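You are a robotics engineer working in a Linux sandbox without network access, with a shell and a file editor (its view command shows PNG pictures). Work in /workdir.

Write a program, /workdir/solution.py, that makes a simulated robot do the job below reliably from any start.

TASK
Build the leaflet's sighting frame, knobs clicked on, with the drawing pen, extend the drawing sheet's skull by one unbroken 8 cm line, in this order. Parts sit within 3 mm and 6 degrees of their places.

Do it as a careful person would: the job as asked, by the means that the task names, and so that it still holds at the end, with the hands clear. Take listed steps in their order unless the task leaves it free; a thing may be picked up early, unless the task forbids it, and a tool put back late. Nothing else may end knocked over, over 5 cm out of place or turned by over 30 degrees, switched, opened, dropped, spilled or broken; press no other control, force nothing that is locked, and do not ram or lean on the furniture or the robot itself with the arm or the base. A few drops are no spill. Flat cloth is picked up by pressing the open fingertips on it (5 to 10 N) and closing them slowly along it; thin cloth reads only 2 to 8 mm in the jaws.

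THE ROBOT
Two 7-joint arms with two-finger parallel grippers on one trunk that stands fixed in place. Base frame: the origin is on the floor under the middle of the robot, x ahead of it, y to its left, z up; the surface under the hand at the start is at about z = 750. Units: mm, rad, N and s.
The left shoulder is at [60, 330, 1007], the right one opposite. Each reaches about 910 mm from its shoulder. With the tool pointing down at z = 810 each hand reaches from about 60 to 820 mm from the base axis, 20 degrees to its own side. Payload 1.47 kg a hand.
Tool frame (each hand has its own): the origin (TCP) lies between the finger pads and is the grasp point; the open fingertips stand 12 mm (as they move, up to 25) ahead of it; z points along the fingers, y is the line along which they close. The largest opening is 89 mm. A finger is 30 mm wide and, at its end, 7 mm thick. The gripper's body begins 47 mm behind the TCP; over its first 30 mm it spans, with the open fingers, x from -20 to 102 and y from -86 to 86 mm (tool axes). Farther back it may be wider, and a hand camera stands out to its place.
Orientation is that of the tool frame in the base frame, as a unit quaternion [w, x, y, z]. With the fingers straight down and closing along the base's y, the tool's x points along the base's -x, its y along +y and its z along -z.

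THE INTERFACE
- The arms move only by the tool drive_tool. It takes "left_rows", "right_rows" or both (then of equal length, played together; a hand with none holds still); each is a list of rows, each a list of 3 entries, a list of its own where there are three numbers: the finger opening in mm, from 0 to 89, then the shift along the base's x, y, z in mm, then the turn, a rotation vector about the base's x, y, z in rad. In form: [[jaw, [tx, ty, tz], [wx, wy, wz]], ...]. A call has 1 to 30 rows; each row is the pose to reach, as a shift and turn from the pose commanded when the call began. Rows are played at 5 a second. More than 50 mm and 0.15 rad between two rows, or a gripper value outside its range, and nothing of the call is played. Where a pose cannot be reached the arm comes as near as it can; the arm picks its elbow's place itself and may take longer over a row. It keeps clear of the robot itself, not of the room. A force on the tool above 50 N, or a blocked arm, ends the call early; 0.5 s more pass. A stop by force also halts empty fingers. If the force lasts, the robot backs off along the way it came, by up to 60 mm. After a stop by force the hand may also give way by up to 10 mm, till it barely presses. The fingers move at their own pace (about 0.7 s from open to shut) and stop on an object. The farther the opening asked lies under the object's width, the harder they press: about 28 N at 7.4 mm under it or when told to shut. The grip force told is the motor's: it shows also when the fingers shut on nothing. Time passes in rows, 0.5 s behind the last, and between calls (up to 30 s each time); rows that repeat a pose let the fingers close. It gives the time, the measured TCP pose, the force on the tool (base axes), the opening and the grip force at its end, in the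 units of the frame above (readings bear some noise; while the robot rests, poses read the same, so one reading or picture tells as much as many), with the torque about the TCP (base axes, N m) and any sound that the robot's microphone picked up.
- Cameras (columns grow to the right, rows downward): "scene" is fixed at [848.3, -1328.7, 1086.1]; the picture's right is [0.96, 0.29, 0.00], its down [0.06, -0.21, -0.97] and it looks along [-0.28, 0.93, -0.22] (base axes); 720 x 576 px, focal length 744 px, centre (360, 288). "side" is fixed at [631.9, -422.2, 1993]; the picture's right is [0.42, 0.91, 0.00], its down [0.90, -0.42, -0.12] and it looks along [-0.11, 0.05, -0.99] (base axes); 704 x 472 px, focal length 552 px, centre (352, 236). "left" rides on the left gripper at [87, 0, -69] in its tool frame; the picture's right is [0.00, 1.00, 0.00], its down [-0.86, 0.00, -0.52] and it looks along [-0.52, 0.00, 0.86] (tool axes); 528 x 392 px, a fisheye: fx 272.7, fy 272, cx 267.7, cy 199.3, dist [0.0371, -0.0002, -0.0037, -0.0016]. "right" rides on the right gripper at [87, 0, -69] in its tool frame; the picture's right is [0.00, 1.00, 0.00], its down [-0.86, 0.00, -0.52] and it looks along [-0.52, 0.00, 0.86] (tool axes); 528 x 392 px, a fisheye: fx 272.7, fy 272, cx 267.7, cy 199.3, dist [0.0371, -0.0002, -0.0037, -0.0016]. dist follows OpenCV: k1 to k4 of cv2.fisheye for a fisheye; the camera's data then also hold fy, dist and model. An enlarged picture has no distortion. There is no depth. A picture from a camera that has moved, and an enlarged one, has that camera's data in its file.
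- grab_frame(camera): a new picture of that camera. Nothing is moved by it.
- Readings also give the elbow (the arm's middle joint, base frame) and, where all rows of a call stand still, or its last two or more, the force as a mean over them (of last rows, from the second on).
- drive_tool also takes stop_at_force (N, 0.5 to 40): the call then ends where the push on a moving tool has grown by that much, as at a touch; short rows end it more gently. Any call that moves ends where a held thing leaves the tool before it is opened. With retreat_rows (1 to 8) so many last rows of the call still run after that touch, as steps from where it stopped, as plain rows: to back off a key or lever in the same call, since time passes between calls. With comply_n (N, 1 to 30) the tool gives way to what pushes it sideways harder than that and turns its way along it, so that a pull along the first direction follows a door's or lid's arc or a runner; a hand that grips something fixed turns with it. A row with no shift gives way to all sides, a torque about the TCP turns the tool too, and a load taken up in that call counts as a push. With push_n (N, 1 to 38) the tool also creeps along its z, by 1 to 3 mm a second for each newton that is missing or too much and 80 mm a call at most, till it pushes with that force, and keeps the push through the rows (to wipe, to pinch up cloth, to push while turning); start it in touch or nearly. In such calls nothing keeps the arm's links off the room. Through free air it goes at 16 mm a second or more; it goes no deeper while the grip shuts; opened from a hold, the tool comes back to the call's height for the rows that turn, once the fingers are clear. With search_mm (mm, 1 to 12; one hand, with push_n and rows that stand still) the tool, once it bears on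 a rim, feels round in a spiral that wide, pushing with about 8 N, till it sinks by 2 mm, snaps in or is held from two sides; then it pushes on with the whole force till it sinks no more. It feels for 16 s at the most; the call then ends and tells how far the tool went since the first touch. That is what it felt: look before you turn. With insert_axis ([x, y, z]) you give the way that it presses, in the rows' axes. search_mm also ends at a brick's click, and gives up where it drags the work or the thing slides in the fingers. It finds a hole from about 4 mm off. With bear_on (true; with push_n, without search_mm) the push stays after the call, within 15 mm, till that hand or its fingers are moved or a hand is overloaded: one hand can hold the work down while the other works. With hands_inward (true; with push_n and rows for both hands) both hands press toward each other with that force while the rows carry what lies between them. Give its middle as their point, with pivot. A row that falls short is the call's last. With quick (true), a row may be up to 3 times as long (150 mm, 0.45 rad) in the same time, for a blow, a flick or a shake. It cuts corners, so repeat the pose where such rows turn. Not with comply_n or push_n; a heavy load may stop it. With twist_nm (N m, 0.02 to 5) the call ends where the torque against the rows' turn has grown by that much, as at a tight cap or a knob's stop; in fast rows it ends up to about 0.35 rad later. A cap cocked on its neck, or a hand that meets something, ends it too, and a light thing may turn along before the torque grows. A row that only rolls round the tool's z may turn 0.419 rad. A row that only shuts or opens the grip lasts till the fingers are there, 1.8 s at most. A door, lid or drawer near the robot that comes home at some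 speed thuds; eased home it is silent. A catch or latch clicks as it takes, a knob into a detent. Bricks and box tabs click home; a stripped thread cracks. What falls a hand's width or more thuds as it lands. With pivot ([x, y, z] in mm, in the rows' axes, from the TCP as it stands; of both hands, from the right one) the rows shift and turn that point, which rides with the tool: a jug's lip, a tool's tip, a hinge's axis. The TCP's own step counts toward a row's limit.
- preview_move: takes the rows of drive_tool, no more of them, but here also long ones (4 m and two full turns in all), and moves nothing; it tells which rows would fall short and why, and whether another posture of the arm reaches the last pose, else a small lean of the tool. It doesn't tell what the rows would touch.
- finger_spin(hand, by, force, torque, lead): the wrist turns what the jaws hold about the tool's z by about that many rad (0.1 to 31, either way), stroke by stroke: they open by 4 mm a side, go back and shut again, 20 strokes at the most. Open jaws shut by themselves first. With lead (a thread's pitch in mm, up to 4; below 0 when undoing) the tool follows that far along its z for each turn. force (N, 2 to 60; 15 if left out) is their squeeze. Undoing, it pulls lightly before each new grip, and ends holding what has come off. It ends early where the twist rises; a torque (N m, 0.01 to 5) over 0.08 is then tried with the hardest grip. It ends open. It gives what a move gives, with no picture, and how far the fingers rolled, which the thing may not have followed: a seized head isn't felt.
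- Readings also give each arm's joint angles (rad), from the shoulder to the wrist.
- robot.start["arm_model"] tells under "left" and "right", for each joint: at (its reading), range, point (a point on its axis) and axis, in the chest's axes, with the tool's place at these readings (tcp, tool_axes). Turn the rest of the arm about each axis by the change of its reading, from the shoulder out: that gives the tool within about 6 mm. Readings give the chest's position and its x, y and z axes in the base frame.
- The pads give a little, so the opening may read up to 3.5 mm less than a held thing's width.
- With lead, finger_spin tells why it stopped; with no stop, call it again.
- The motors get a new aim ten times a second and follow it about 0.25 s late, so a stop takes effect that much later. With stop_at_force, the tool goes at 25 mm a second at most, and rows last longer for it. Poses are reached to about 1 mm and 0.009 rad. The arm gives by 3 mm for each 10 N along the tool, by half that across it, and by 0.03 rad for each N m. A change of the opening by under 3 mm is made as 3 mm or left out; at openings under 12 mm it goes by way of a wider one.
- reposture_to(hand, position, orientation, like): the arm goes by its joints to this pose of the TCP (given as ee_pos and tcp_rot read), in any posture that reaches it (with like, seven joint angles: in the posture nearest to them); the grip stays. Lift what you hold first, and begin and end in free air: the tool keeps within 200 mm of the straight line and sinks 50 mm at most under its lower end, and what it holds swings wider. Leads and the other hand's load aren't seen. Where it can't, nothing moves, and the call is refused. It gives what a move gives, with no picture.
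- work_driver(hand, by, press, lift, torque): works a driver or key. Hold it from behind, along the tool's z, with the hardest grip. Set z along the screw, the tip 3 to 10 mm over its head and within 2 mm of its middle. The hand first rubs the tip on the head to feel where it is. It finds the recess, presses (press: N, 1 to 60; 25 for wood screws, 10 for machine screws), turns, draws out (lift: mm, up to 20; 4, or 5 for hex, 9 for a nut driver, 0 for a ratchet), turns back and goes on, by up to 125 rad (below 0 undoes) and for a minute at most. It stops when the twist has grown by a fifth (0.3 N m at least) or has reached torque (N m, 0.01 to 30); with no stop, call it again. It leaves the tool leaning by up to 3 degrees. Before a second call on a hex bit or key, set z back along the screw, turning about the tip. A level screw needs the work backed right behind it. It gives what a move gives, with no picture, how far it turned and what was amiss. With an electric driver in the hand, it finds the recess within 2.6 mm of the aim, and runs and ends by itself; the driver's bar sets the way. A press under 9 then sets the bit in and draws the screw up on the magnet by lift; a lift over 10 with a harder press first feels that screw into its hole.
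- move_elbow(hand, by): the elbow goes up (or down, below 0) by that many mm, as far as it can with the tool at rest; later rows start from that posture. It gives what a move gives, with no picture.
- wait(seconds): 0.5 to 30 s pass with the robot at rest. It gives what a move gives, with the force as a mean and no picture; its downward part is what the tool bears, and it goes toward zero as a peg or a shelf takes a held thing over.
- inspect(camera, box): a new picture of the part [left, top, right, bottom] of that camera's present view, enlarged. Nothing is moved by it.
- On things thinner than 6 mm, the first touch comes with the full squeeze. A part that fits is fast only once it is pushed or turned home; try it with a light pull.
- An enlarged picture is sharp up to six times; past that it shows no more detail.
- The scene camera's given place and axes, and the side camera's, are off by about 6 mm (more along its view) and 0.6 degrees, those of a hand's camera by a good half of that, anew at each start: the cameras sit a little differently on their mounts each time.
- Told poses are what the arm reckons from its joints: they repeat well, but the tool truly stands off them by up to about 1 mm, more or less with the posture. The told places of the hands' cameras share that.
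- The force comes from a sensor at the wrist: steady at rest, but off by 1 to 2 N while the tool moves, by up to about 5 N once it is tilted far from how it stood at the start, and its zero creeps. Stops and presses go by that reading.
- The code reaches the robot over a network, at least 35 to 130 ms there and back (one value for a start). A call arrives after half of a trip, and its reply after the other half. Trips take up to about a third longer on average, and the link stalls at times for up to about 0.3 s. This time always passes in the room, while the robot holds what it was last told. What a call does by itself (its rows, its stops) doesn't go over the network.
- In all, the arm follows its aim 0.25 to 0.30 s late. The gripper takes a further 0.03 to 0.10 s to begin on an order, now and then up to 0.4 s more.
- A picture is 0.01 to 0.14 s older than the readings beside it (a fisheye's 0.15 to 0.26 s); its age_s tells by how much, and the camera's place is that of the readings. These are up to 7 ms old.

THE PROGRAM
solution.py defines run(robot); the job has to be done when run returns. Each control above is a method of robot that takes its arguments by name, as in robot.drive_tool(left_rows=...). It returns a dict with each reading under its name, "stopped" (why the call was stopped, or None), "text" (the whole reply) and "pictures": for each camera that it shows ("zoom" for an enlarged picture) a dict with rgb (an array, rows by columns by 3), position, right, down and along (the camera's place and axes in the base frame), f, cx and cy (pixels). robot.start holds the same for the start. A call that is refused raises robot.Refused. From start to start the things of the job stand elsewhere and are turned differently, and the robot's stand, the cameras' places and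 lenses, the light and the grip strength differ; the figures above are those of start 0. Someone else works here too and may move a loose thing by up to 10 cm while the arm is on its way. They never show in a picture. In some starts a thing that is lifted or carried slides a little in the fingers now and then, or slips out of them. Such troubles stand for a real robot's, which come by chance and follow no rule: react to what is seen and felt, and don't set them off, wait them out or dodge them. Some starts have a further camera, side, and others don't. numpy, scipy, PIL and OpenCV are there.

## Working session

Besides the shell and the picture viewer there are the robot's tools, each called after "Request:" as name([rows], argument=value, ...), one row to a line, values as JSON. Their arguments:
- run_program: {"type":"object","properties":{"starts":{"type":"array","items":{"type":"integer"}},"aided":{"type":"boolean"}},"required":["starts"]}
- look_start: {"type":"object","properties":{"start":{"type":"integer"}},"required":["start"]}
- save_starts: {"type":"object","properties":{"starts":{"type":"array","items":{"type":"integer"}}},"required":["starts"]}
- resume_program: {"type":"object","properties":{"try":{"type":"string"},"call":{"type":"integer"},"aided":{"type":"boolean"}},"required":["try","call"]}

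Start 0 reads:
time_s: 0.0
left_ee_pos: [516.1, 79.7, 1092.3]
left_tcp_rot: [0.0, 0.0, 1.0, 0.0]
left_contact_force: [0.0, 0.0, 0.0]
left_ft_torque: [0.0, 0.0, 0.0]
left_gripper_width: 88.8
left_gripper_force: 0.0
left_joint angles: [0.084, 0.171, 0.473, 1.494, -0.079, 1.496, -2.585]
left_elbow: [154.0, 298.0, 1288.2]
right_ee_pos: [385.3, -255.8, 1091.8]
right_tcp_rot: [0.0, 0.0, 1.0, 0.001]
right_contact_force: [0.0, 0.0, 0.0]
right_ft_torque: [0.0, 0.0, 0.0]
right_gripper_width: 88.8
right_gripper_force: 0.0
right_joint angles: [1.309, -0.738, -0.712, 2.114, -0.456, 1.625, -2.429]
right_elbow: [50.0, -500.9, 1249.9]
chest position: [0.0, -0.1, 1007.0]
chest axes: [[1.0, -0.0002, 0.0], [0.0002, 1.0, 0.0], [0.0, 0.0, 1.0]]
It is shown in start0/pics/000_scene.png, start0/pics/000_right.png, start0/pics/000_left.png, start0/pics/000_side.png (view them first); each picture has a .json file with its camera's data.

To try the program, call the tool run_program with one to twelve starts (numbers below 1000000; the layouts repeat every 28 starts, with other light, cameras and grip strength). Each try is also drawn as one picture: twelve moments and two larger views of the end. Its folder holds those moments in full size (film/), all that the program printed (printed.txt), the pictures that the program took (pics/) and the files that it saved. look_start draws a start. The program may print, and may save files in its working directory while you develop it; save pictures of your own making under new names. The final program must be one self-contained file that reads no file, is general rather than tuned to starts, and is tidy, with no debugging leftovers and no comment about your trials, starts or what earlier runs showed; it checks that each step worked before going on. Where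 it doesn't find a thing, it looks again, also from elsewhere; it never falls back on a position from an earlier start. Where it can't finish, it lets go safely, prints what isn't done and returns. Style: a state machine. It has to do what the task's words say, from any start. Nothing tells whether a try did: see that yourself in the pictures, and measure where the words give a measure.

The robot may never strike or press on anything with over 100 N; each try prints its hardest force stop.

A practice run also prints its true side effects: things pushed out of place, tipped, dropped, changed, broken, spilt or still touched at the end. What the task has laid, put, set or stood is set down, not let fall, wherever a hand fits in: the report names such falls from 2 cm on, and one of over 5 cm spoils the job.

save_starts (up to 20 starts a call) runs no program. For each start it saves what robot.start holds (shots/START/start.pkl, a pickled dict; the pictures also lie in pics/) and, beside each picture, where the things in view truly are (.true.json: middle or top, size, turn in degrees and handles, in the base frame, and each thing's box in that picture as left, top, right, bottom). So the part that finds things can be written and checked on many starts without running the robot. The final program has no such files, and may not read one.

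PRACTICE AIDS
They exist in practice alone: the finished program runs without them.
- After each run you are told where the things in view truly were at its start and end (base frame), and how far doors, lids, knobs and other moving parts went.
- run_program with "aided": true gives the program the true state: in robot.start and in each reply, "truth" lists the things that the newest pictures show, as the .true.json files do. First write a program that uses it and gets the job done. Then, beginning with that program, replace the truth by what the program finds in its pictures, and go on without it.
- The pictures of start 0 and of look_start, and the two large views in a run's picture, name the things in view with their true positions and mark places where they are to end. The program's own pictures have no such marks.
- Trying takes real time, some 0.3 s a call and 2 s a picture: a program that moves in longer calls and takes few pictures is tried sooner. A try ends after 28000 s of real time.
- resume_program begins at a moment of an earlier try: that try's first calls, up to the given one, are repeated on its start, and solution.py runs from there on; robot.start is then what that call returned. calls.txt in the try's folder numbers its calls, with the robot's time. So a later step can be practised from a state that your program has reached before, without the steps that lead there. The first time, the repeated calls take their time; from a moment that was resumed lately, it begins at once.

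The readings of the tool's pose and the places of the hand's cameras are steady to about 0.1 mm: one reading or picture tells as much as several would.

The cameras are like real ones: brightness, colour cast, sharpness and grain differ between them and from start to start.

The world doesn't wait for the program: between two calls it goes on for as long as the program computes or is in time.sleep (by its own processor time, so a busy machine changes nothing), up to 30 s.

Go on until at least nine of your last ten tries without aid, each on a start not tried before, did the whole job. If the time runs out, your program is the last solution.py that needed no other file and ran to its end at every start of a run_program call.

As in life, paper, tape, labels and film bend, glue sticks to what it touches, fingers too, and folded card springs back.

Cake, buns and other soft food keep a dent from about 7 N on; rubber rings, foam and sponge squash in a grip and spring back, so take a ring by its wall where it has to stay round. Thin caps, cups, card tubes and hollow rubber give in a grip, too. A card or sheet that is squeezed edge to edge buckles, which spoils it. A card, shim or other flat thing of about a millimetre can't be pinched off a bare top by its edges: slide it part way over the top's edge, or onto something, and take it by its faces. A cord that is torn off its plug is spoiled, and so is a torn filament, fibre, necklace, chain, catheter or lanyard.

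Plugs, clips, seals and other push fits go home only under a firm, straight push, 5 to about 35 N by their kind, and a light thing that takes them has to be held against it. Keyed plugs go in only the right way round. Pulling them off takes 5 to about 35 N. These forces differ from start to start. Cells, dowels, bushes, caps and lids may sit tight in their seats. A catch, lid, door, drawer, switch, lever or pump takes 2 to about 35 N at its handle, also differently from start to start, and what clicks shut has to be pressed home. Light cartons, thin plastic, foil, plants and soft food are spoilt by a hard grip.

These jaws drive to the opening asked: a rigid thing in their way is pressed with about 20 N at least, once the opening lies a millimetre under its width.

```bash
cd /workdir; ls -laR . | head -50; cat start0/pics/*.json; nproc; python3 -V
```

```text
.:
total 16
drwxr-xr-x  4 agent agent 4096 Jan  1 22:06 .
drwxr-xr-x 22 root  root  4096 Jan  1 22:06 ..
drwxr-xr-x  2 agent agent 4096 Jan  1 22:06 pics
drwxr-xr-x  3 agent agent 4096 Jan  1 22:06 start0

./pics:
total 8
drwxr-xr-x 2 agent agent 4096 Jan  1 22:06 .
drwxr-xr-x 4 agent agent 4096 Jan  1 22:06 ..

./start0:
total 12
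drwxr-xr-x 3 agent agent 4096 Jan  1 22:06 .
drwxr-xr-x 4 agent agent 4096 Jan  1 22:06 ..
drwxr-xr-x 2 agent agent 4096 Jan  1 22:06 pics

./start0/pics:
total 1748
drwxr-xr-x 2 agent agent   4096 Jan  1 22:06 .
drwxr-xr-x 3 agent agent   4096 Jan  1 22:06 ..
-rw-r--r-- 1 agent agent    269 Jan  1  1970 000_left.json
-rw-r--r-- 1 agent agent 326830 Jan  1  1970 000_left.png
-rw-r--r-- 1 agent agent    271 Jan  1  1970 000_right.json
-rw-r--r-- 1 agent agent 359278 Jan  1  1970 000_right.png
-rw-r--r-- 1 agent agent    196 Jan  1  1970 000_scene.json
-rw-r--r-- 1 agent agent 539059 Jan  1  1970 000_scene.png
-rw-r--r-- 1 agent agent    196 Jan  1  1970 000_side.json
-rw-r--r-- 1 agent agent 536449 Jan  1  1970 000_side.png
{"position": [429.7, 79.1, 1161.8], "right": [0.0007, 1.0, 0.0015], "down": [0.8552, -0.0013, 0.5184], "along": [0.5184, 0.0009, -0.8552], "f": 272.7, "cx": 267.7, "cy": 199.3, "fy": 272.0, "dist": [0.0371, -0.0002, -0.0037, -0.0016], "model": "fisheye", "age_s": 0.23}{"position": [298.3, -255.2, 1161.8], "right": [0.0002, 1.0, 0.002], "down": [0.8549, -0.0012, 0.5187], "along": [0.5188, 0.0016, -0.8549], "f": 272.7, "cx": 267.7, "cy": 199.3, "fy": 272.0, "dist": [0.0371, -0.0002, -0.0037, -0.0016], "model": "fisheye", "age_s": 0.234}{"position": [848.3, -1328.7, 1086.1], "right": [0.9585, 0.2852, 0.0], "down": [0.0636, -0.2137, -0.9748], "along": [-0.278, 0.9343, -0.2229], "f": 744.2, "cx": 360.0, "cy": 288.0, "age_s": 0.045}{"position": [631.9, -422.2, 1993.0], "right": [0.4221, 0.9066, 0.0], "down": [0.8998, -0.4189, -0.1219], "along": [-0.1105, 0.0515, -0.9925], "f": 552.0, "cx": 352.0, "cy": 236.0, "age_s": 0.025}2
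Python 3.13.15
```

View /workdir/start0/pics/000_scene.png

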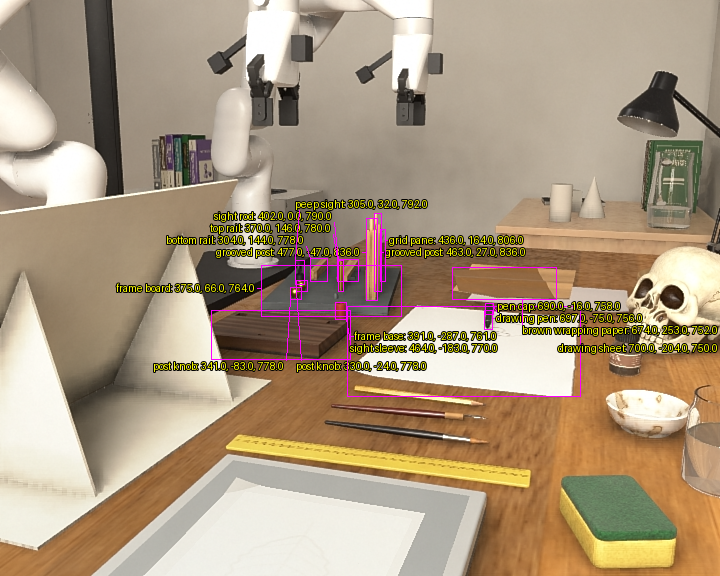

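View /workdir/start0/pics/000_right.png

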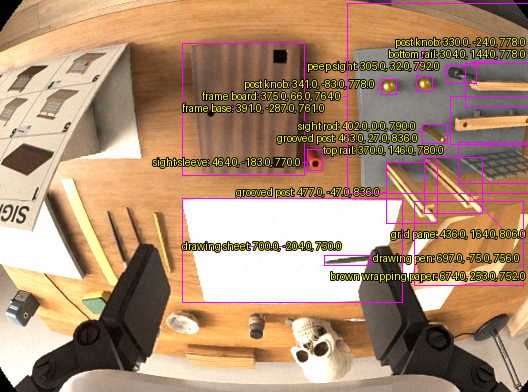

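View /workdir/start0/pics/000_left.png

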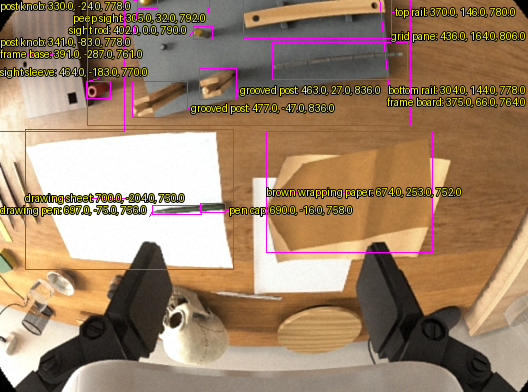

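View /workdir/start0/pics/000_side.png

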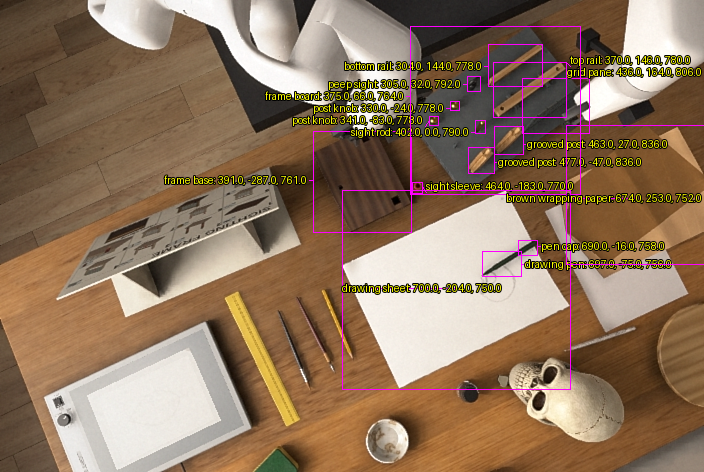

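Request:
save_starts(starts=[0,1,2,3,4,5,6,7,8,9,10,11,12,13])

```text
shots/0: start.pkl, pics/000_scene.true.json, pics/000_right.true.json, pics/000_left.true.json, pics/000_side.true.json
shots/1: start.pkl, pics/000_scene.true.json, pics/000_right.true.json, pics/000_left.true.json, pics/000_side.true.json
shots/2: start.pkl, pics/000_scene.true.json, pics/000_right.true.json, pics/000_left.true.json, pics/000_side.true.json
shots/3: start.pkl, pics/000_scene.true.json, pics/000_right.true.json, pics/000_left.true.json, pics/000_side.true.json
shots/4: start.pkl, pics/000_scene.true.json, pics/000_right.true.json, pics/000_left.true.json, pics/000_side.true.json
shots/5: start.pkl, pics/000_scene.true.json, pics/000_right.true.json, pics/000_left.true.json, pics/000_side.true.json
shots/6: start.pkl, pics/000_scene.true.json, pics/000_right.true.json, pics/000_left.true.json, pics/000_side.true.json
shots/7: start.pkl, pics/000_scene.true.json, pics/000_right.true.json, pics/000_left.true.json, pics/000_side.true.json
shots/8: start.pkl, pics/000_scene.true.json, pics/000_right.true.json, pics/000_left.true.json, pics/000_side.true.json
shots/9: start.pkl, pics/000_scene.true.json, pics/000_right.true.json, pics/000_left.true.json, pics/000_side.true.json
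shots/10: start.pkl, pics/000_scene.true.json, pics/000_right.true.json, pics/000_left.true.json, pics/000_side.true.json
shots/11: start.pkl, pics/000_scene.true.json, pics/000_right.true.json, pics/000_left.true.json, pics/000_side.true.json
shots/12: start.pkl, pics/000_scene.true.json, pics/000_right.true.json, pics/000_left.true.json, pics/000_side.true.json
shots/13: start.pkl, pics/000_scene.true.json, pics/000_right.true.json, pics/000_left.true.json, pics/000_side.true.json
```

Request:
look_start(start=1)

```text
time_s: 0.0
left_ee_pos: [390.3, 247.9, 1101.4]
left_tcp_rot: [-0.001, 0.002, 1.0, 0.001]
left_contact_force: [0.0, 0.0, 0.0]
left_ft_torque: [0.0, 0.0, 0.0]
left_gripper_width: 88.8
left_gripper_force: 0.1
left_joint angles: [1.042, -0.574, -0.565, 2.08, -0.295, 1.564, -2.588]
left_elbow: [23.2, 449.9, 1276.8]
right_ee_pos: [431.4, -167.6, 1035.3]
right_tcp_rot: [0.0, 0.0, 1.0, 0.0]
right_contact_force: [0.0, 0.0, 0.0]
right_ft_torque: [0.0, 0.0, 0.0]
right_gripper_width: 88.8
right_gripper_force: 0.0
right_joint angles: [1.442, -0.415, -0.866, 2.091, -0.321, 1.34, -2.447]
right_elbow: [87.9, -422.0, 1289.2]
chest position: [0.2, -0.0, 1007.1]
chest axes: [[1.0, -0.0002, 0.0], [0.0002, 1.0, 0.0], [0.0, 0.0, 1.0]]
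pictures: runs/002_start1/pics/000_scene.png, runs/002_start1/pics/000_right.png, runs/002_start1/pics/000_left.png, runs/002_start1/pics/000_side.png
```

```bash
cd /workdir; ls shots/0 shots/0/pics; cat shots/0/pics/000_side.true.json; echo; python3 -c "
import pickle
d=pickle.load(open('shots/0/start.pkl','rb'))
for k,v in d.items():
    if k=='pictures':
        for c,p in v.items(): print(c,{a:(b.shape if hasattr(b,'shape') and a=='rgb' else b) for a,b in p.items()})
    else: print(k,v)
"; pip list 2>/dev/null
```

```text
shots/0:
pics
start.pkl

shots/0/pics:
000_left.json
000_left.png
000_left.true.json
000_right.json
000_right.png
000_right.true.json
000_scene.json
000_scene.png
000_scene.true.json
000_side.json
000_side.png
000_side.true.json
{"time_s": 0.0, "things": [{"name": "frame base", "centre": [391.0, -287.0, 761.0], "size": [200.0, 150.0, 22.0], "yaw": 0.0, "tilt": 0, "foot_top_z": [750.0, 772.0], "box": [313, 131, 411, 232]}, {"name": "grooved post", "centre": [463.0, 27.0, 836.0], "size": [18.0, 18.0, 164.0], "yaw": -79.0, "tilt": 0, "foot_top_z": [754.0, 918.0], "box": [494, 126, 523, 154]}, {"name": "grooved post", "centre": [477.0, -47.0, 836.0], "size": [18.0, 18.0, 164.0], "yaw": -79.0, "tilt": 0, "foot_top_z": [754.0, 918.0], "box": [468, 147, 494, 173]}, {"name": "bottom rail", "centre": [304.0, 144.0, 778.0], "size": [150.0, 14.0, 20.0], "yaw": -79.0, "tilt": 0, "foot_top_z": [768.0, 788.0], "box": [488, 44, 542, 86]}, {"name": "grid pane", "centre": [436.0, 164.0, 806.0], "size": [150.0, 4.0, 104.0], "yaw": -79.0, "tilt": 2, "foot_top_z": [754.0, 858.0], "box": [522, 78, 589, 133]}, {"name": "top rail", "centre": [370.0, 146.0, 780.0], "size": [190.0, 20.0, 10.0], "yaw": -79.0, "tilt": 0, "foot_top_z": [775.0, 785.0], "box": [493, 62, 566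, 117]}, {"name": "sight rod", "centre": [402.0, 0.0, 790.0], "size": [10.0, 10.0, 73.0], "yaw": -79.0, "tilt": 0, "foot_top_z": [754.0, 827.0], "box": [475, 120, 485, 133]}, {"name": "sight sleeve", "centre": [464.0, -183.0, 770.0], "size": [18.0, 17.0, 40.0], "yaw": -40.0, "tilt": 0, "foot_top_z": [750.0, 790.0], "box": [412, 182, 422, 193]}, {"name": "peep sight", "centre": [305.0, 32.0, 792.0], "size": [30.0, 18.0, 48.0], "yaw": -79.0, "tilt": 0, "foot_top_z": [768.0, 816.0], "box": [467, 76, 480, 91]}, {"name": "post knob", "centre": [330.0, -24.0, 778.0], "size": [20.0, 19.0, 20.0], "yaw": -79.0, "tilt": 0, "foot_top_z": [768.0, 788.0], "box": [450, 101, 459, 110]}, {"name": "post knob", "centre": [341.0, -83.0, 778.0], "size": [20.0, 19.0, 20.0], "yaw": -79.0, "tilt": 0, "foot_top_z": [768.0, 788.0], "box": [429, 116, 438, 125]}, {"name": "drawing pen", "centre": [697.0, -75.0, 756.0], "size": [12.0, 12.0, 130.0], "yaw": -173.0, "tilt": 90, "foot_top_z": [748.0, 765.0], "box": [482, 251, 521, 276]}, {"name": "drawing sheet", "centre": [700.0, -204.0, 750.0], "corners": [[848.0, -410.0, 754.0], [848.0, 10.0, 754.0], [552.0, 1.0, 750.0], [550.0, -410.0, 758.0]], "top_z": 758.0, "own_corners": [[552.0, 1.0, 750.0], [550.0, -410.0, 758.0], [848.0, -410.0, 754.0], [848.0, 10.0, 754.0]], "lies_open": 1.0, "box": [342, 190, 570, 389]}, {"name": "frame board", "centre": [375.0, 66.0, 764.0], "size": [360.0, 230.0, 28.0], "yaw": -79.0, "tilt": 0, "foot_top_z": [750.0, 778.0], "box": [410, 26, 580, 194]}, {"name": "pen cap", "centre": [690.0, -16.0, 758.0], "size": [16.0, 13.0, 44.0], "yaw": -173.0, "tilt": 90, "foot_top_z": [747.0, 769.0], "box": [518, 240, 537, 255]}, {"name": "brown wrapping paper", "centre": [674.0, 253.0, 752.0], "corners": [[800.0, 129.0, 753.0], [740.0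, 434.0, 756.0], [553.0, 365.0, 750.0], [658.0, 100.0, 758.0]], "top_z": 759.0, "own_corners": [[553.0, 365.0, 750.0], [608.0, 141.0, 752.0], [800.0, 129.0, 753.0], [740.0, 434.0, 756.0]], "lies_open": 1.0, "box": [566, 125, 704, 264]}]}
stopped None
text time_s: 0.0
left_ee_pos: [516.1, 79.7, 1092.3]
left_tcp_rot: [0.0, 0.0, 1.0, 0.0]
left_contact_force: [0.0, 0.0, 0.0]
left_ft_torque: [0.0, 0.0, 0.0]
left_gripper_width: 88.8
left_gripper_force: 0.0
left_joint angles: [0.084, 0.171, 0.473, 1.494, -0.079, 1.496, -2.585]
left_elbow: [154.0, 298.0, 1288.2]
right_ee_pos: [385.3, -255.8, 1091.8]
right_tcp_rot: [0.0, 0.0, 1.0, 0.001]
right_contact_force: [0.0, 0.0, 0.0]
right_ft_torque: [0.0, 0.0, 0.0]
right_gripper_width: 88.8
right_gripper_force: 0.0
right_joint angles: [1.309, -0.738, -0.712, 2.114, -0.456, 1.625, -2.429]
right_elbow: [50.0, -500.9, 1249.9]
chest position: [0.0, -0.1, 1007.0]
chest axes: [[1.0, -0.0002, 0.0], [0.0002, 1.0, 0.0], [0.0, 0.0, 1.0]]
time_s 0.0
left_ee_pos [516.1, 79.7, 1092.3]
left_tcp_rot [0.0, 0.0, 1.0, 0.0]
left_contact_force [0.0, 0.0, 0.0]
left_ft_torque [0.0, 0.0, 0.0]
left_gripper_width 88.8
left_gripper_force 0.0
left_joint angles [0.084, 0.171, 0.473, 1.494, -0.079, 1.496, -2.585]
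left_elbow [154.0, 298.0, 1288.2]
right_ee_pos [385.3, -255.8, 1091.8]
right_tcp_rot [0.0, 0.0, 1.0, 0.001]
right_contact_force [0.0, 0.0, 0.0]
right_ft_torque [0.0, 0.0, 0.0]
right_gripper_width 88.8
right_gripper_force 0.0
right_joint angles [1.309, -0.738, -0.712, 2.114, -0.456, 1.625, -2.429]
right_elbow [50.0, -500.9, 1249.9]
chest position [0.0, -0.1, 1007.0]
chest axes [[1.0, -0.0002, 0.0], [0.0002, 1.0, 0.0], [0.0, 0.0, 1.0]]
scene {'position': array([  848.3, -1328.7,  1086.1]), 'right': array([0.9585, 0.2852, 0.    ]), 'down': array([ 0.0636, -0.2137, -0.9748]), 'along': array([-0.278 ,  0.9343, -0.2229]), 'f': 744.2, 'cx': 360.0, 'cy': 288.0, 'age_s': 0.045, 'rgb': (576, 720, 3)}
right {'position': array([ 298.3, -255.2, 1161.8]), 'right': array([2.e-04, 1.e+00, 2.e-03]), 'down': array([ 0.8549, -0.0012,  0.5187]), 'along': array([ 0.5188,  0.0016, -0.8549]), 'f': 272.7, 'cx': 267.7, 'cy': 199.3, 'fy': 272.0, 'dist': array([ 0.0371, -0.0002, -0.0037, -0.0016]), 'model': 'fisheye', 'age_s': 0.234, 'rgb': (392, 528, 3)}
left {'position': array([ 429.7,   79.1, 1161.8]), 'right': array([7.0e-04, 1.0e+00, 1.5e-03]), 'down': array([ 0.8552, -0.0013,  0.5184]), 'along': array([ 0.5184,  0.0009, -0.8552]), 'f': 272.7, 'cx': 267.7, 'cy': 199.3, 'fy': 272.0, 'dist': array([ 0.0371, -0.0002, -0.0037, -0.0016]), 'model': 'fisheye', 'age_s': 0.23, 'rgb': (392, 528, 3)}
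side {'position': array([ 631.9, -422.2, 1993. ]), 'right': array([0.4221, 0.9066, 0.    ]), 'down': array([ 0.8998, -0.4189, -0.1219]), 'along': array([-0.1105,  0.0515, -0.9925]), 'f': 552.0, 'cx': 352.0, 'cy': 236.0, 'age_s': 0.025, 'rgb': (472, 704, 3)}
arm_model {'left': {'at': [0.08378, 0.17087, 0.47298, 1.49348, -0.07819, 1.49627, -2.58536], 'range': [[-3.05433, 3.05433], [-2.02458, 2.05949], [-3.05433, 3.05433], [-0.05236, 3.15905], [-3.05433, 3.05433], [-1.65806, 3.10669], [-3.05433, 3.05433]], 'point': [[60.0, 330.0, 0.0], [60.0, 330.0, 0.0], [109.6, 325.8, 288.7], [153.5, 298.1, 280.8], [451.6, 119.7, 332.2], [451.6, 119.7, 332.2], [516.1, 79.6, 235.2]], 'axis': [[0.0, 0.0, -1.0], [0.0837, 0.9965, 0.0], [-0.1694, 0.0142, -0.9854], [0.5219, 0.8495, -0.0775], [-0.8466, 0.527, 0.0749], [0.5285, 0.849, 0.0005], [0.0001, -0.0006, 1.0]], 'slides': [False, False, False, False, False, False, False], 'tcp': [516.1, 79.7, 85.4], 'tool_axes': [[-1.0, 0.0006, 0.0001], [0.0006, 1.0, 0.0006], [-0.0001, 0.0006, -1.0]]}, 'right': {'at': [1.30847, -0.7381, -0.71297, 2.11272, -0.45571, 1.62438, -2.4288], 'range': [[-3.05433, 3.05433], [-2.02458, 2.05949], [-3.05433, 3.05433], [-0.05236, 3.15905], [-3.05433, 3.05433], [-1.65806, 3.10669], [-3.05433, 3.05433]], 'point': [[60.0, -330.0, 0.0], [60.0, -330.0, 0.0], [8.9, -520.4, 216.8], [49.7, -500.9, 243.5], [327.9, -305.6, 331.6], [327.9, -305.6, 331.6], [385.4, -255.8, 234.7]], 'axis': [[0.0, 0.0, 1.0], [-0.9658, 0.2593, 0.0], [-0.1744, -0.6498, 0.7398], [-0.6052, 0.6634, 0.4401], [0.7554, 0.653, 0.0545], [-0.654, 0.7565, 0.0006], [0.0003, 0.0011, -1.0]], 'slides': [False, False, False, False, False, False, False], 'tcp': [385.4, -255.6, 84.9], 'tool_axes': [[-1.0, 0.0001, -0.0003], [0.0001, 1.0, 0.0011], [0.0003, 0.0011, -1.0]]}}
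```

View /workdir/runs/002_start1/pics/000_scene.png

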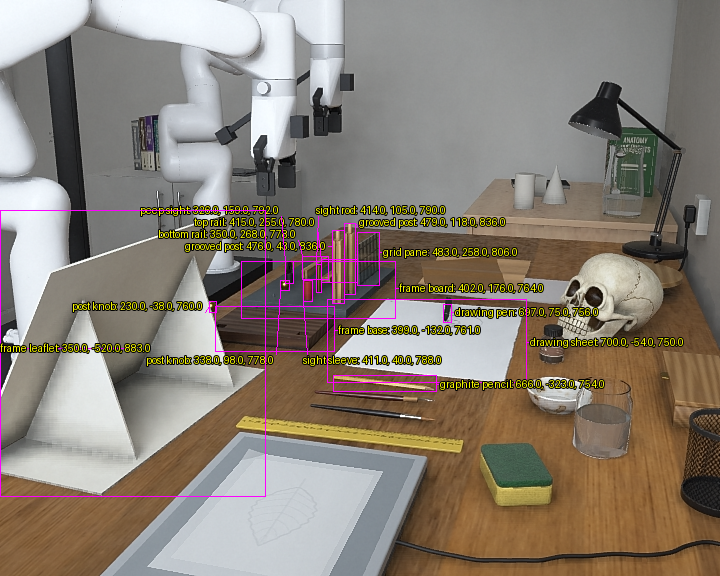

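View /workdir/runs/002_start1/pics/000_side.png

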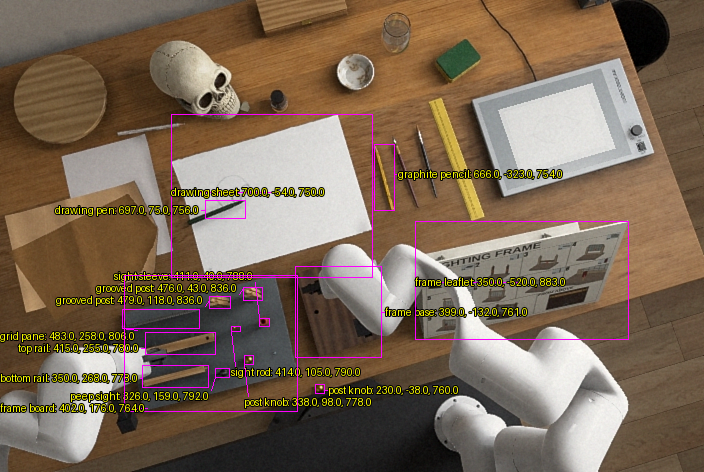

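Request:
save_starts(starts=[14,15,16,17,18,19,20,21,22,23,24,25,26,27,28,29])

```text
shots/14: start.pkl, pics/000_scene.true.json, pics/000_right.true.json, pics/000_left.true.json, pics/000_side.true.json
shots/15: start.pkl, pics/000_scene.true.json, pics/000_right.true.json, pics/000_left.true.json, pics/000_side.true.json
shots/16: start.pkl, pics/000_scene.true.json, pics/000_right.true.json, pics/000_left.true.json, pics/000_side.true.json
shots/17: start.pkl, pics/000_scene.true.json, pics/000_right.true.json, pics/000_left.true.json, pics/000_side.true.json
shots/18: start.pkl, pics/000_scene.true.json, pics/000_right.true.json, pics/000_left.true.json, pics/000_side.true.json
shots/19: start.pkl, pics/000_scene.true.json, pics/000_right.true.json, pics/000_left.true.json, pics/000_side.true.json
shots/20: start.pkl, pics/000_scene.true.json, pics/000_right.true.json, pics/000_left.true.json, pics/000_side.true.json
shots/21: start.pkl, pics/000_scene.true.json, pics/000_right.true.json, pics/000_left.true.json, pics/000_side.true.json
shots/22: start.pkl, pics/000_scene.true.json, pics/000_right.true.json, pics/000_left.true.json, pics/000_side.true.json
shots/23: start.pkl, pics/000_scene.true.json, pics/000_right.true.json, pics/000_left.true.json, pics/000_side.true.json
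shots/24: start.pkl, pics/000_scene.true.json, pics/000_right.true.json, pics/000_left.true.json, pics/000_side.true.json
shots/25: start.pkl, pics/000_scene.true.json, pics/000_right.true.json, pics/000_left.true.json, pics/000_side.true.json
shots/26: start.pkl, pics/000_scene.true.json, pics/000_right.true.json, pics/000_left.true.json, pics/000_side.true.json
shots/27: start.pkl, pics/000_scene.true.json, pics/000_right.true.json, pics/000_left.true.json, pics/000_side.true.json
shots/28: start.pkl, pics/000_scene.true.json, pics/000_right.true.json, pics/000_left.true.json, pics/000_side.true.json
shots/29: start.pkl, pics/000_scene.true.json, pics/000_right.true.json, pics/000_left.true.json, pics/000_side.true.json
```

```bash
cd /workdir; cat > tab.py <<'E'
import json,glob,pickle,sys
def things(s):
    T={}
    for f in glob.glob(f'shots/{s}/pics/*.true.json'):
        for t in json.load(open(f))['things']:
            T[(t['name'],tuple(t['centre']))]=t
    return T
if __name__=='__main__':
  for s in range(int(sys.argv[1]),int(sys.argv[2])):
    d=pickle.load(open(f'shots/{s}/start.pkl','rb'))
    print('=====',s,list(d['pictures']),d['left_ee_pos'],d['right_ee_pos'],d['chest position'], d['pictures']['scene']['position'])
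    for k,t in sorted(things(s).items()):
        print('  ',t['name'],t['centre'],t.get('size'),t.get('yaw'),t.get('tilt'),t.get('foot_top_z'), {a:b for a,b in t.items() if a not in('name','centre','size','yaw','tilt','foot_top_z','box','own_corners','lies_open','top_z','corners')} or '')
E
python3 tab.py 0 8
```

```text
===== 0 ['scene', 'right', 'left', 'side'] [516.1, 79.7, 1092.3] [385.3, -255.8, 1091.8] [0.0, -0.1, 1007.0] [  848.3 -1328.7  1086.1]
   bottom rail [304.0, 144.0, 778.0] [150.0, 14.0, 20.0] -79.0 0 [768.0, 788.0] 
   brown wrapping paper [674.0, 253.0, 752.0] None None None None 
   drawing pen [697.0, -75.0, 756.0] [12.0, 12.0, 130.0] -173.0 90 [748.0, 765.0] 
   drawing sheet [700.0, -204.0, 750.0] None None None None 
   frame base [391.0, -287.0, 761.0] [200.0, 150.0, 22.0] 0.0 0 [750.0, 772.0] 
   frame board [375.0, 66.0, 764.0] [360.0, 230.0, 28.0] -79.0 0 [750.0, 778.0] 
   grid pane [436.0, 164.0, 806.0] [150.0, 4.0, 104.0] -79.0 2 [754.0, 858.0] 
   grooved post [463.0, 27.0, 836.0] [18.0, 18.0, 164.0] -79.0 0 [754.0, 918.0] 
   grooved post [477.0, -47.0, 836.0] [18.0, 18.0, 164.0] -79.0 0 [754.0, 918.0] 
   peep sight [305.0, 32.0, 792.0] [30.0, 18.0, 48.0] -79.0 0 [768.0, 816.0] 
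   pen cap [690.0, -16.0, 758.0] [16.0, 13.0, 44.0] -173.0 90 [747.0, 769.0] 
   post knob [330.0, -24.0, 778.0] [20.0, 19.0, 20.0] -79.0 0 [768.0, 788.0] 
   post knob [341.0, -83.0, 778.0] [20.0, 19.0, 20.0] -79.0 0 [768.0, 788.0] 
   sight rod [402.0, 0.0, 790.0] [10.0, 10.0, 73.0] -79.0 0 [754.0, 827.0] 
   sight sleeve [464.0, -183.0, 770.0] [18.0, 17.0, 40.0] -40.0 0 [750.0, 790.0] 
   top rail [370.0, 146.0, 780.0] [190.0, 20.0, 10.0] -79.0 0 [775.0, 785.0] 
===== 1 ['scene', 'right', 'left', 'side'] [390.3, 247.9, 1101.4] [431.4, -167.6, 1035.3] [0.2, -0.0, 1007.1] [  944.1 -1448.9  1234.5]
   bottom rail [350.0, 268.0, 778.0] [150.0, 14.0, 20.0] -92.0 0 [768.0, 788.0] 
   drawing pen [697.0, 75.0, 756.0] [12.0, 12.0, 130.0] -173.0 90 [748.0, 765.0] 
   drawing sheet [700.0, -54.0, 750.0] None None None None 
   frame base [399.0, -132.0, 761.0] [200.0, 150.0, 22.0] -180.0 0 [750.0, 772.0] 
   frame board [402.0, 176.0, 764.0] [360.0, 230.0, 28.0] -92.0 0 [750.0, 778.0] 
   frame leaflet [350.0, -520.0, 883.0] [420.0, 193.0, 265.0] -94.0 0 [750.0, 1015.0] 
   graphite pencil [666.0, -323.0, 754.0] [7.0, 8.0, 168.0] -2.0 90 [750.0, 757.0] 
   grid pane [483.0, 258.0, 806.0] [150.0, 4.0, 104.0] -92.0 2 [754.0, 858.0] 
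   grooved post [476.0, 43.0, 836.0] [18.0, 18.0, 164.0] -92.0 0 [754.0, 918.0] 
   grooved post [479.0, 118.0, 836.0] [18.0, 18.0, 164.0] -92.0 0 [754.0, 918.0] 
   peep sight [326.0, 159.0, 792.0] [30.0, 18.0, 48.0] -92.0 0 [768.0, 816.0] 
   post knob [230.0, -38.0, 760.0] [20.0, 19.0, 20.0] -105.0 0 [750.0, 770.0] 
   post knob [338.0, 98.0, 778.0] [20.0, 19.0, 20.0] -92.0 0 [768.0, 788.0] 
   sight rod [414.0, 105.0, 790.0] [10.0, 10.0, 73.0] -92.0 0 [754.0, 827.0] 
   sight sleeve [411.0, 40.0, 788.0] [18.0, 17.0, 40.0] -92.0 0 [768.0, 808.0] 
   top rail [415.0, 255.0, 780.0] [190.0, 20.0, 10.0] -92.0 0 [775.0, 785.0] 
===== 2 ['scene', 'right', 'left', 'side'] [490.4, 212.0, 1001.2] [410.4, -214.6, 1077.9] [-0.1, -0.1, 1007.1] [  907.2 -1143.5  1213.3]
   bottom rail [359.0, 244.0, 778.0] [150.0, 14.0, 20.0] -96.0 0 [768.0, 788.0] 
   brown wrapping paper [724.0, 303.0, 752.0] None None None None 
   buff packing paper [759.0, 308.0, 752.0] None None None None 
   drawing pen [747.0, -25.0, 756.0] [12.0, 12.0, 130.0] -173.0 90 [748.0, 765.0] 
   drawing sheet [750.0, -154.0, 750.0] None None None None 
   frame base [448.0, -197.0, 761.0] [200.0, 150.0, 22.0] 3.0 0 [750.0, 772.0] 
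   frame board [405.0, 149.0, 764.0] [360.0, 230.0, 28.0] -96.0 0 [750.0, 778.0] 
   grid pane [491.0, 226.0, 806.0] [150.0, 4.0, 104.0] -96.0 2 [754.0, 858.0] 
   grooved post [472.0, 12.0, 836.0] [18.0, 18.0, 164.0] -96.0 0 [754.0, 918.0] 
   grooved post [480.0, 87.0, 836.0] [18.0, 18.0, 164.0] -96.0 0 [754.0, 918.0] 
   peep sight [329.0, 137.0, 792.0] [30.0, 18.0, 48.0] -96.0 0 [768.0, 816.0] 
   post knob [314.0, -154.0, 760.0] [20.0, 19.0, 20.0] 81.0 0 [750.0, 770.0] 
   post knob [338.0, 76.0, 778.0] [20.0, 19.0, 20.0] -96.0 0 [768.0, 788.0] 
   sight rod [413.0, 78.0, 790.0] [10.0, 10.0, 73.0] -96.0 0 [754.0, 827.0] 
   sight sleeve [407.0, 13.0, 788.0] [18.0, 17.0, 40.0] -96.0 0 [768.0, 808.0] 
   top rail [423.0, 228.0, 780.0] [190.0, 20.0, 10.0] -96.0 0 [775.0, 785.0] 
===== 3 ['scene', 'right', 'left', 'side'] [454.2, 85.8, 1045.2] [440.3, -325.1, 1013.3] [0.1, -0.2, 1006.8] [ 890.   724.3 1149.4]
   bottom rail [343.0, 173.0, 778.0] [150.0, 14.0, 20.0] -90.0 0 [768.0, 788.0] 
   drawing pen [697.0, -75.0, 756.0] [12.0, 12.0, 130.0] -173.0 90 [748.0, 765.0] 
   drawing sheet [700.0, -204.0, 750.0] None None None None 
   frame base [401.0, -321.0, 761.0] [200.0, 150.0, 22.0] 0.0 0 [750.0, 772.0] 
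   frame board [398.0, 83.0, 764.0] [360.0, 230.0, 28.0] -90.0 0 [750.0, 778.0] 
   graphite pencil [666.0, -473.0, 754.0] [7.0, 8.0, 168.0] -2.0 90 [750.0, 757.0] 
   grid pane [476.0, 168.0, 806.0] [150.0, 4.0, 104.0] -90.0 2 [754.0, 858.0] 
   grooved post [478.0, -47.0, 836.0] [18.0, 18.0, 164.0] -90.0 0 [754.0, 918.0] 
   grooved post [478.0, 28.0, 836.0] [18.0, 18.0, 164.0] -90.0 0 [754.0, 918.0] 
   peep sight [323.0, 63.0, 792.0] [30.0, 18.0, 48.0] -90.0 0 [768.0, 816.0] 
   pen cap [690.0, -16.0, 758.0] [16.0, 13.0, 44.0] -173.0 90 [747.0, 769.0] 
   post knob [338.0, 3.0, 778.0] [20.0, 19.0, 20.0] -90.0 0 [768.0, 788.0] 
   post knob [346.0, -236.0, 760.0] [20.0, 19.0, 20.0] 3.0 0 [750.0, 770.0] 
   sight rod [413.0, 13.0, 790.0] [10.0, 10.0, 73.0] -90.0 0 [754.0, 827.0] 
   sight sleeve [413.0, -52.0, 788.0] [18.0, 17.0, 40.0] -90.0 0 [768.0, 808.0] 
   top rail [408.0, 163.0, 780.0] [190.0, 20.0, 10.0] -90.0 0 [775.0, 785.0] 
===== 4 ['scene', 'right', 'left', 'side'] [434.6, 255.4, 1038.8] [375.1, -111.6, 1071.4] [-0.3, -0.1, 1007.1] [ 234.1  812.1 1107.5]
   bottom rail [327.0, 285.0, 778.0] [150.0, 14.0, 20.0] -94.0 0 [768.0, 788.0] 
   brown wrapping paper [674.0, 353.0, 752.0] None None None None 
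   buff packing paper [709.0, 358.0, 752.0] None None None None 
   drawing pen [697.0, 25.0, 756.0] [12.0, 12.0, 130.0] -173.0 90 [748.0, 765.0] 
   drawing sheet [700.0, -104.0, 750.0] None None None None 
   frame base [384.0, -175.0, 761.0] [200.0, 150.0, 22.0] -104.0 0 [750.0, 772.0] 
   frame board [375.0, 191.0, 764.0] [360.0, 230.0, 28.0] -94.0 0 [750.0, 778.0] 
   grid pane [459.0, 270.0, 806.0] [150.0, 4.0, 104.0] -94.0 2 [754.0, 858.0] 
   grooved post [445.0, 55.0, 836.0] [18.0, 18.0, 164.0] -94.0 0 [754.0, 918.0] 
   grooved post [451.0, 130.0, 836.0] [18.0, 18.0, 164.0] -94.0 0 [754.0, 918.0] 
   peep sight [299.0, 176.0, 792.0] [30.0, 18.0, 48.0] -94.0 0 [768.0, 816.0] 
   post knob [305.0, 56.0, 778.0] [20.0, 19.0, 20.0] -94.0 0 [768.0, 788.0] 
   post knob [309.0, 116.0, 778.0] [20.0, 19.0, 20.0] -94.0 0 [768.0, 788.0] 
   sight rod [385.0, 120.0, 790.0] [10.0, 10.0, 73.0] -94.0 0 [754.0, 827.0] 
   sight sleeve [380.0, 55.0, 788.0] [18.0, 17.0, 40.0] -94.0 0 [768.0, 808.0] 
   top rail [391.0, 270.0, 780.0] [190.0, 20.0, 10.0] -94.0 0 [775.0, 785.0] 
===== 5 ['scene', 'right', 'left', 'side'] [445.7, 123.8, 1026.1] [398.9, -233.4, 1047.2] [-0.1, 0.0, 1006.8] [ 130.2  652.7 1179.3]
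   bottom rail [320.0, 184.0, 778.0] [150.0, 14.0, 20.0] -95.0 0 [768.0, 788.0] 
   brown wrapping paper [674.0, 303.0, 752.0] None None None None 
   drawing pen [697.0, -25.0, 756.0] [12.0, 12.0, 130.0] -173.0 90 [748.0, 765.0] 
   drawing sheet [700.0, -154.0, 750.0] None None None None 
   frame base [313.0, -270.0, 761.0] [200.0, 150.0, 22.0] -87.0 0 [750.0, 772.0] 
   frame board [367.0, 89.0, 764.0] [360.0, 230.0, 28.0] -95.0 0 [750.0, 778.0] 
   grid pane [452.0, 167.0, 806.0] [150.0, 4.0, 104.0] -95.0 2 [754.0, 858.0] 
   grooved post [436.0, -47.0, 836.0] [18.0, 18.0, 164.0] -95.0 0 [754.0, 918.0] 
   grooved post [442.0, 28.0, 836.0] [18.0, 18.0, 164.0] -95.0 0 [754.0, 918.0] 
   peep sight [291.0, 76.0, 792.0] [30.0, 18.0, 48.0] -95.0 0 [768.0, 816.0] 
   pen cap [690.0, 34.0, 758.0] [16.0, 13.0, 44.0] -173.0 90 [747.0, 769.0] 
   post knob [289.0, -145.0, 760.0] [20.0, 19.0, 20.0] -179.0 0 [750.0, 770.0] 
   post knob [301.0, 15.0, 778.0] [20.0, 19.0, 20.0] -95.0 0 [768.0, 788.0] 
   sight rod [376.0, 18.0, 790.0] [10.0, 10.0, 73.0] -95.0 0 [754.0, 827.0] 
   sight sleeve [434.0, -265.0, 770.0] [18.0, 17.0, 40.0] 81.0 0 [750.0, 790.0] 
   top rail [384.0, 168.0, 780.0] [190.0, 20.0, 10.0] -95.0 0 [775.0, 785.0] 
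===== 6 ['scene', 'right', 'left', 'side'] [381.6, 88.0, 1100.8] [442.0, -243.1, 1046.4] [0.0, 0.0, 1007.3] [ 932.2  691.3 1132.1]
   bottom rail [389.0, 155.0, 778.0] [150.0, 14.0, 20.0] -97.0 0 [768.0, 788.0] 
   drawing pen [747.0, -75.0, 756.0] [12.0, 12.0, 130.0] -173.0 90 [748.0, 765.0] 
   drawing sheet [750.0, -204.0, 750.0] None None None None 
   frame base [429.0, -284.0, 761.0] [200.0, 150.0, 22.0] -23.0 0 [750.0, 772.0] 
   frame board [433.0, 59.0, 764.0] [360.0, 230.0, 28.0] -97.0 0 [750.0, 778.0] 
   frame leaflet [394.0, -627.0, 883.0] [420.0, 193.0, 265.0] -89.0 0 [750.0, 1015.0] 
   grid pane [521.0, 134.0, 806.0] [150.0, 4.0, 104.0] -97.0 2 [754.0, 858.0] 
   grooved post [496.0, -80.0, 836.0] [18.0, 18.0, 164.0] -97.0 0 [754.0, 918.0] 
   grooved post [505.0, -6.0, 836.0] [18.0, 18.0, 164.0] -97.0 0 [754.0, 918.0] 
   peep sight [356.0, 49.0, 792.0] [30.0, 18.0, 48.0] -97.0 0 [768.0, 816.0] 
   post knob [355.0, -72.0, 778.0] [20.0, 19.0, 20.0] -97.0 0 [768.0, 788.0] 
   post knob [363.0, -13.0, 778.0] [20.0, 19.0, 20.0] -97.0 0 [768.0, 788.0] 
   sight rod [439.0, -12.0, 790.0] [10.0, 10.0, 73.0] -97.0 0 [754.0, 827.0] 
   sight sleeve [282.0, -185.0, 770.0] [18.0, 17.0, 40.0] 1.0 0 [750.0, 790.0] 
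   top rail [453.0, 137.0, 780.0] [190.0, 20.0, 10.0] -97.0 0 [775.0, 785.0] 
===== 7 ['scene', 'right', 'left', 'side'] [387.7, 54.4, 1061.7] [361.2, -289.1, 1101.7] [0.0, -0.1, 1007.1] [  895.3 -1674.   1171.9]
   bottom rail [400.0, 110.0, 778.0] [150.0, 14.0, 20.0] -97.0 0 [768.0, 788.0] 
   drawing pen [742.0, -125.0, 756.0] [12.0, 12.0, 130.0] 180.0 90 [748.0, 765.0] 
   drawing sheet [750.0, -254.0, 750.0] None None None None 
   frame base [425.0, -335.0, 761.0] [200.0, 150.0, 22.0] -80.0 0 [750.0, 772.0] 
   frame board [444.0, 14.0, 764.0] [360.0, 230.0, 28.0] -97.0 0 [750.0, 778.0] 
   grid pane [532.0, 89.0, 806.0] [150.0, 4.0, 104.0] -97.0 2 [754.0, 858.0] 
   grooved post [508.0, -125.0, 836.0] [18.0, 18.0, 164.0] -97.0 0 [754.0, 918.0] 
   grooved post [517.0, -51.0, 836.0] [18.0, 18.0, 164.0] -97.0 0 [754.0, 918.0] 
   peep sight [367.0, 3.0, 792.0] [30.0, 18.0, 48.0] -97.0 0 [768.0, 816.0] 
   post knob [367.0, -118.0, 778.0] [20.0, 19.0, 20.0] -97.0 0 [768.0, 788.0] 
   post knob [375.0, -58.0, 778.0] [20.0, 19.0, 20.0] -97.0 0 [768.0, 788.0] 
   sight rod [450.0, -58.0, 790.0] [10.0, 10.0, 73.0] -97.0 0 [754.0, 827.0] 
   sight sleeve [442.0, -122.0, 788.0] [18.0, 17.0, 40.0] -97.0 0 [768.0, 808.0] 
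   top rail [463.0, 92.0, 780.0] [190.0, 20.0, 10.0] -97.0 0 [775.0, 785.0] 
```

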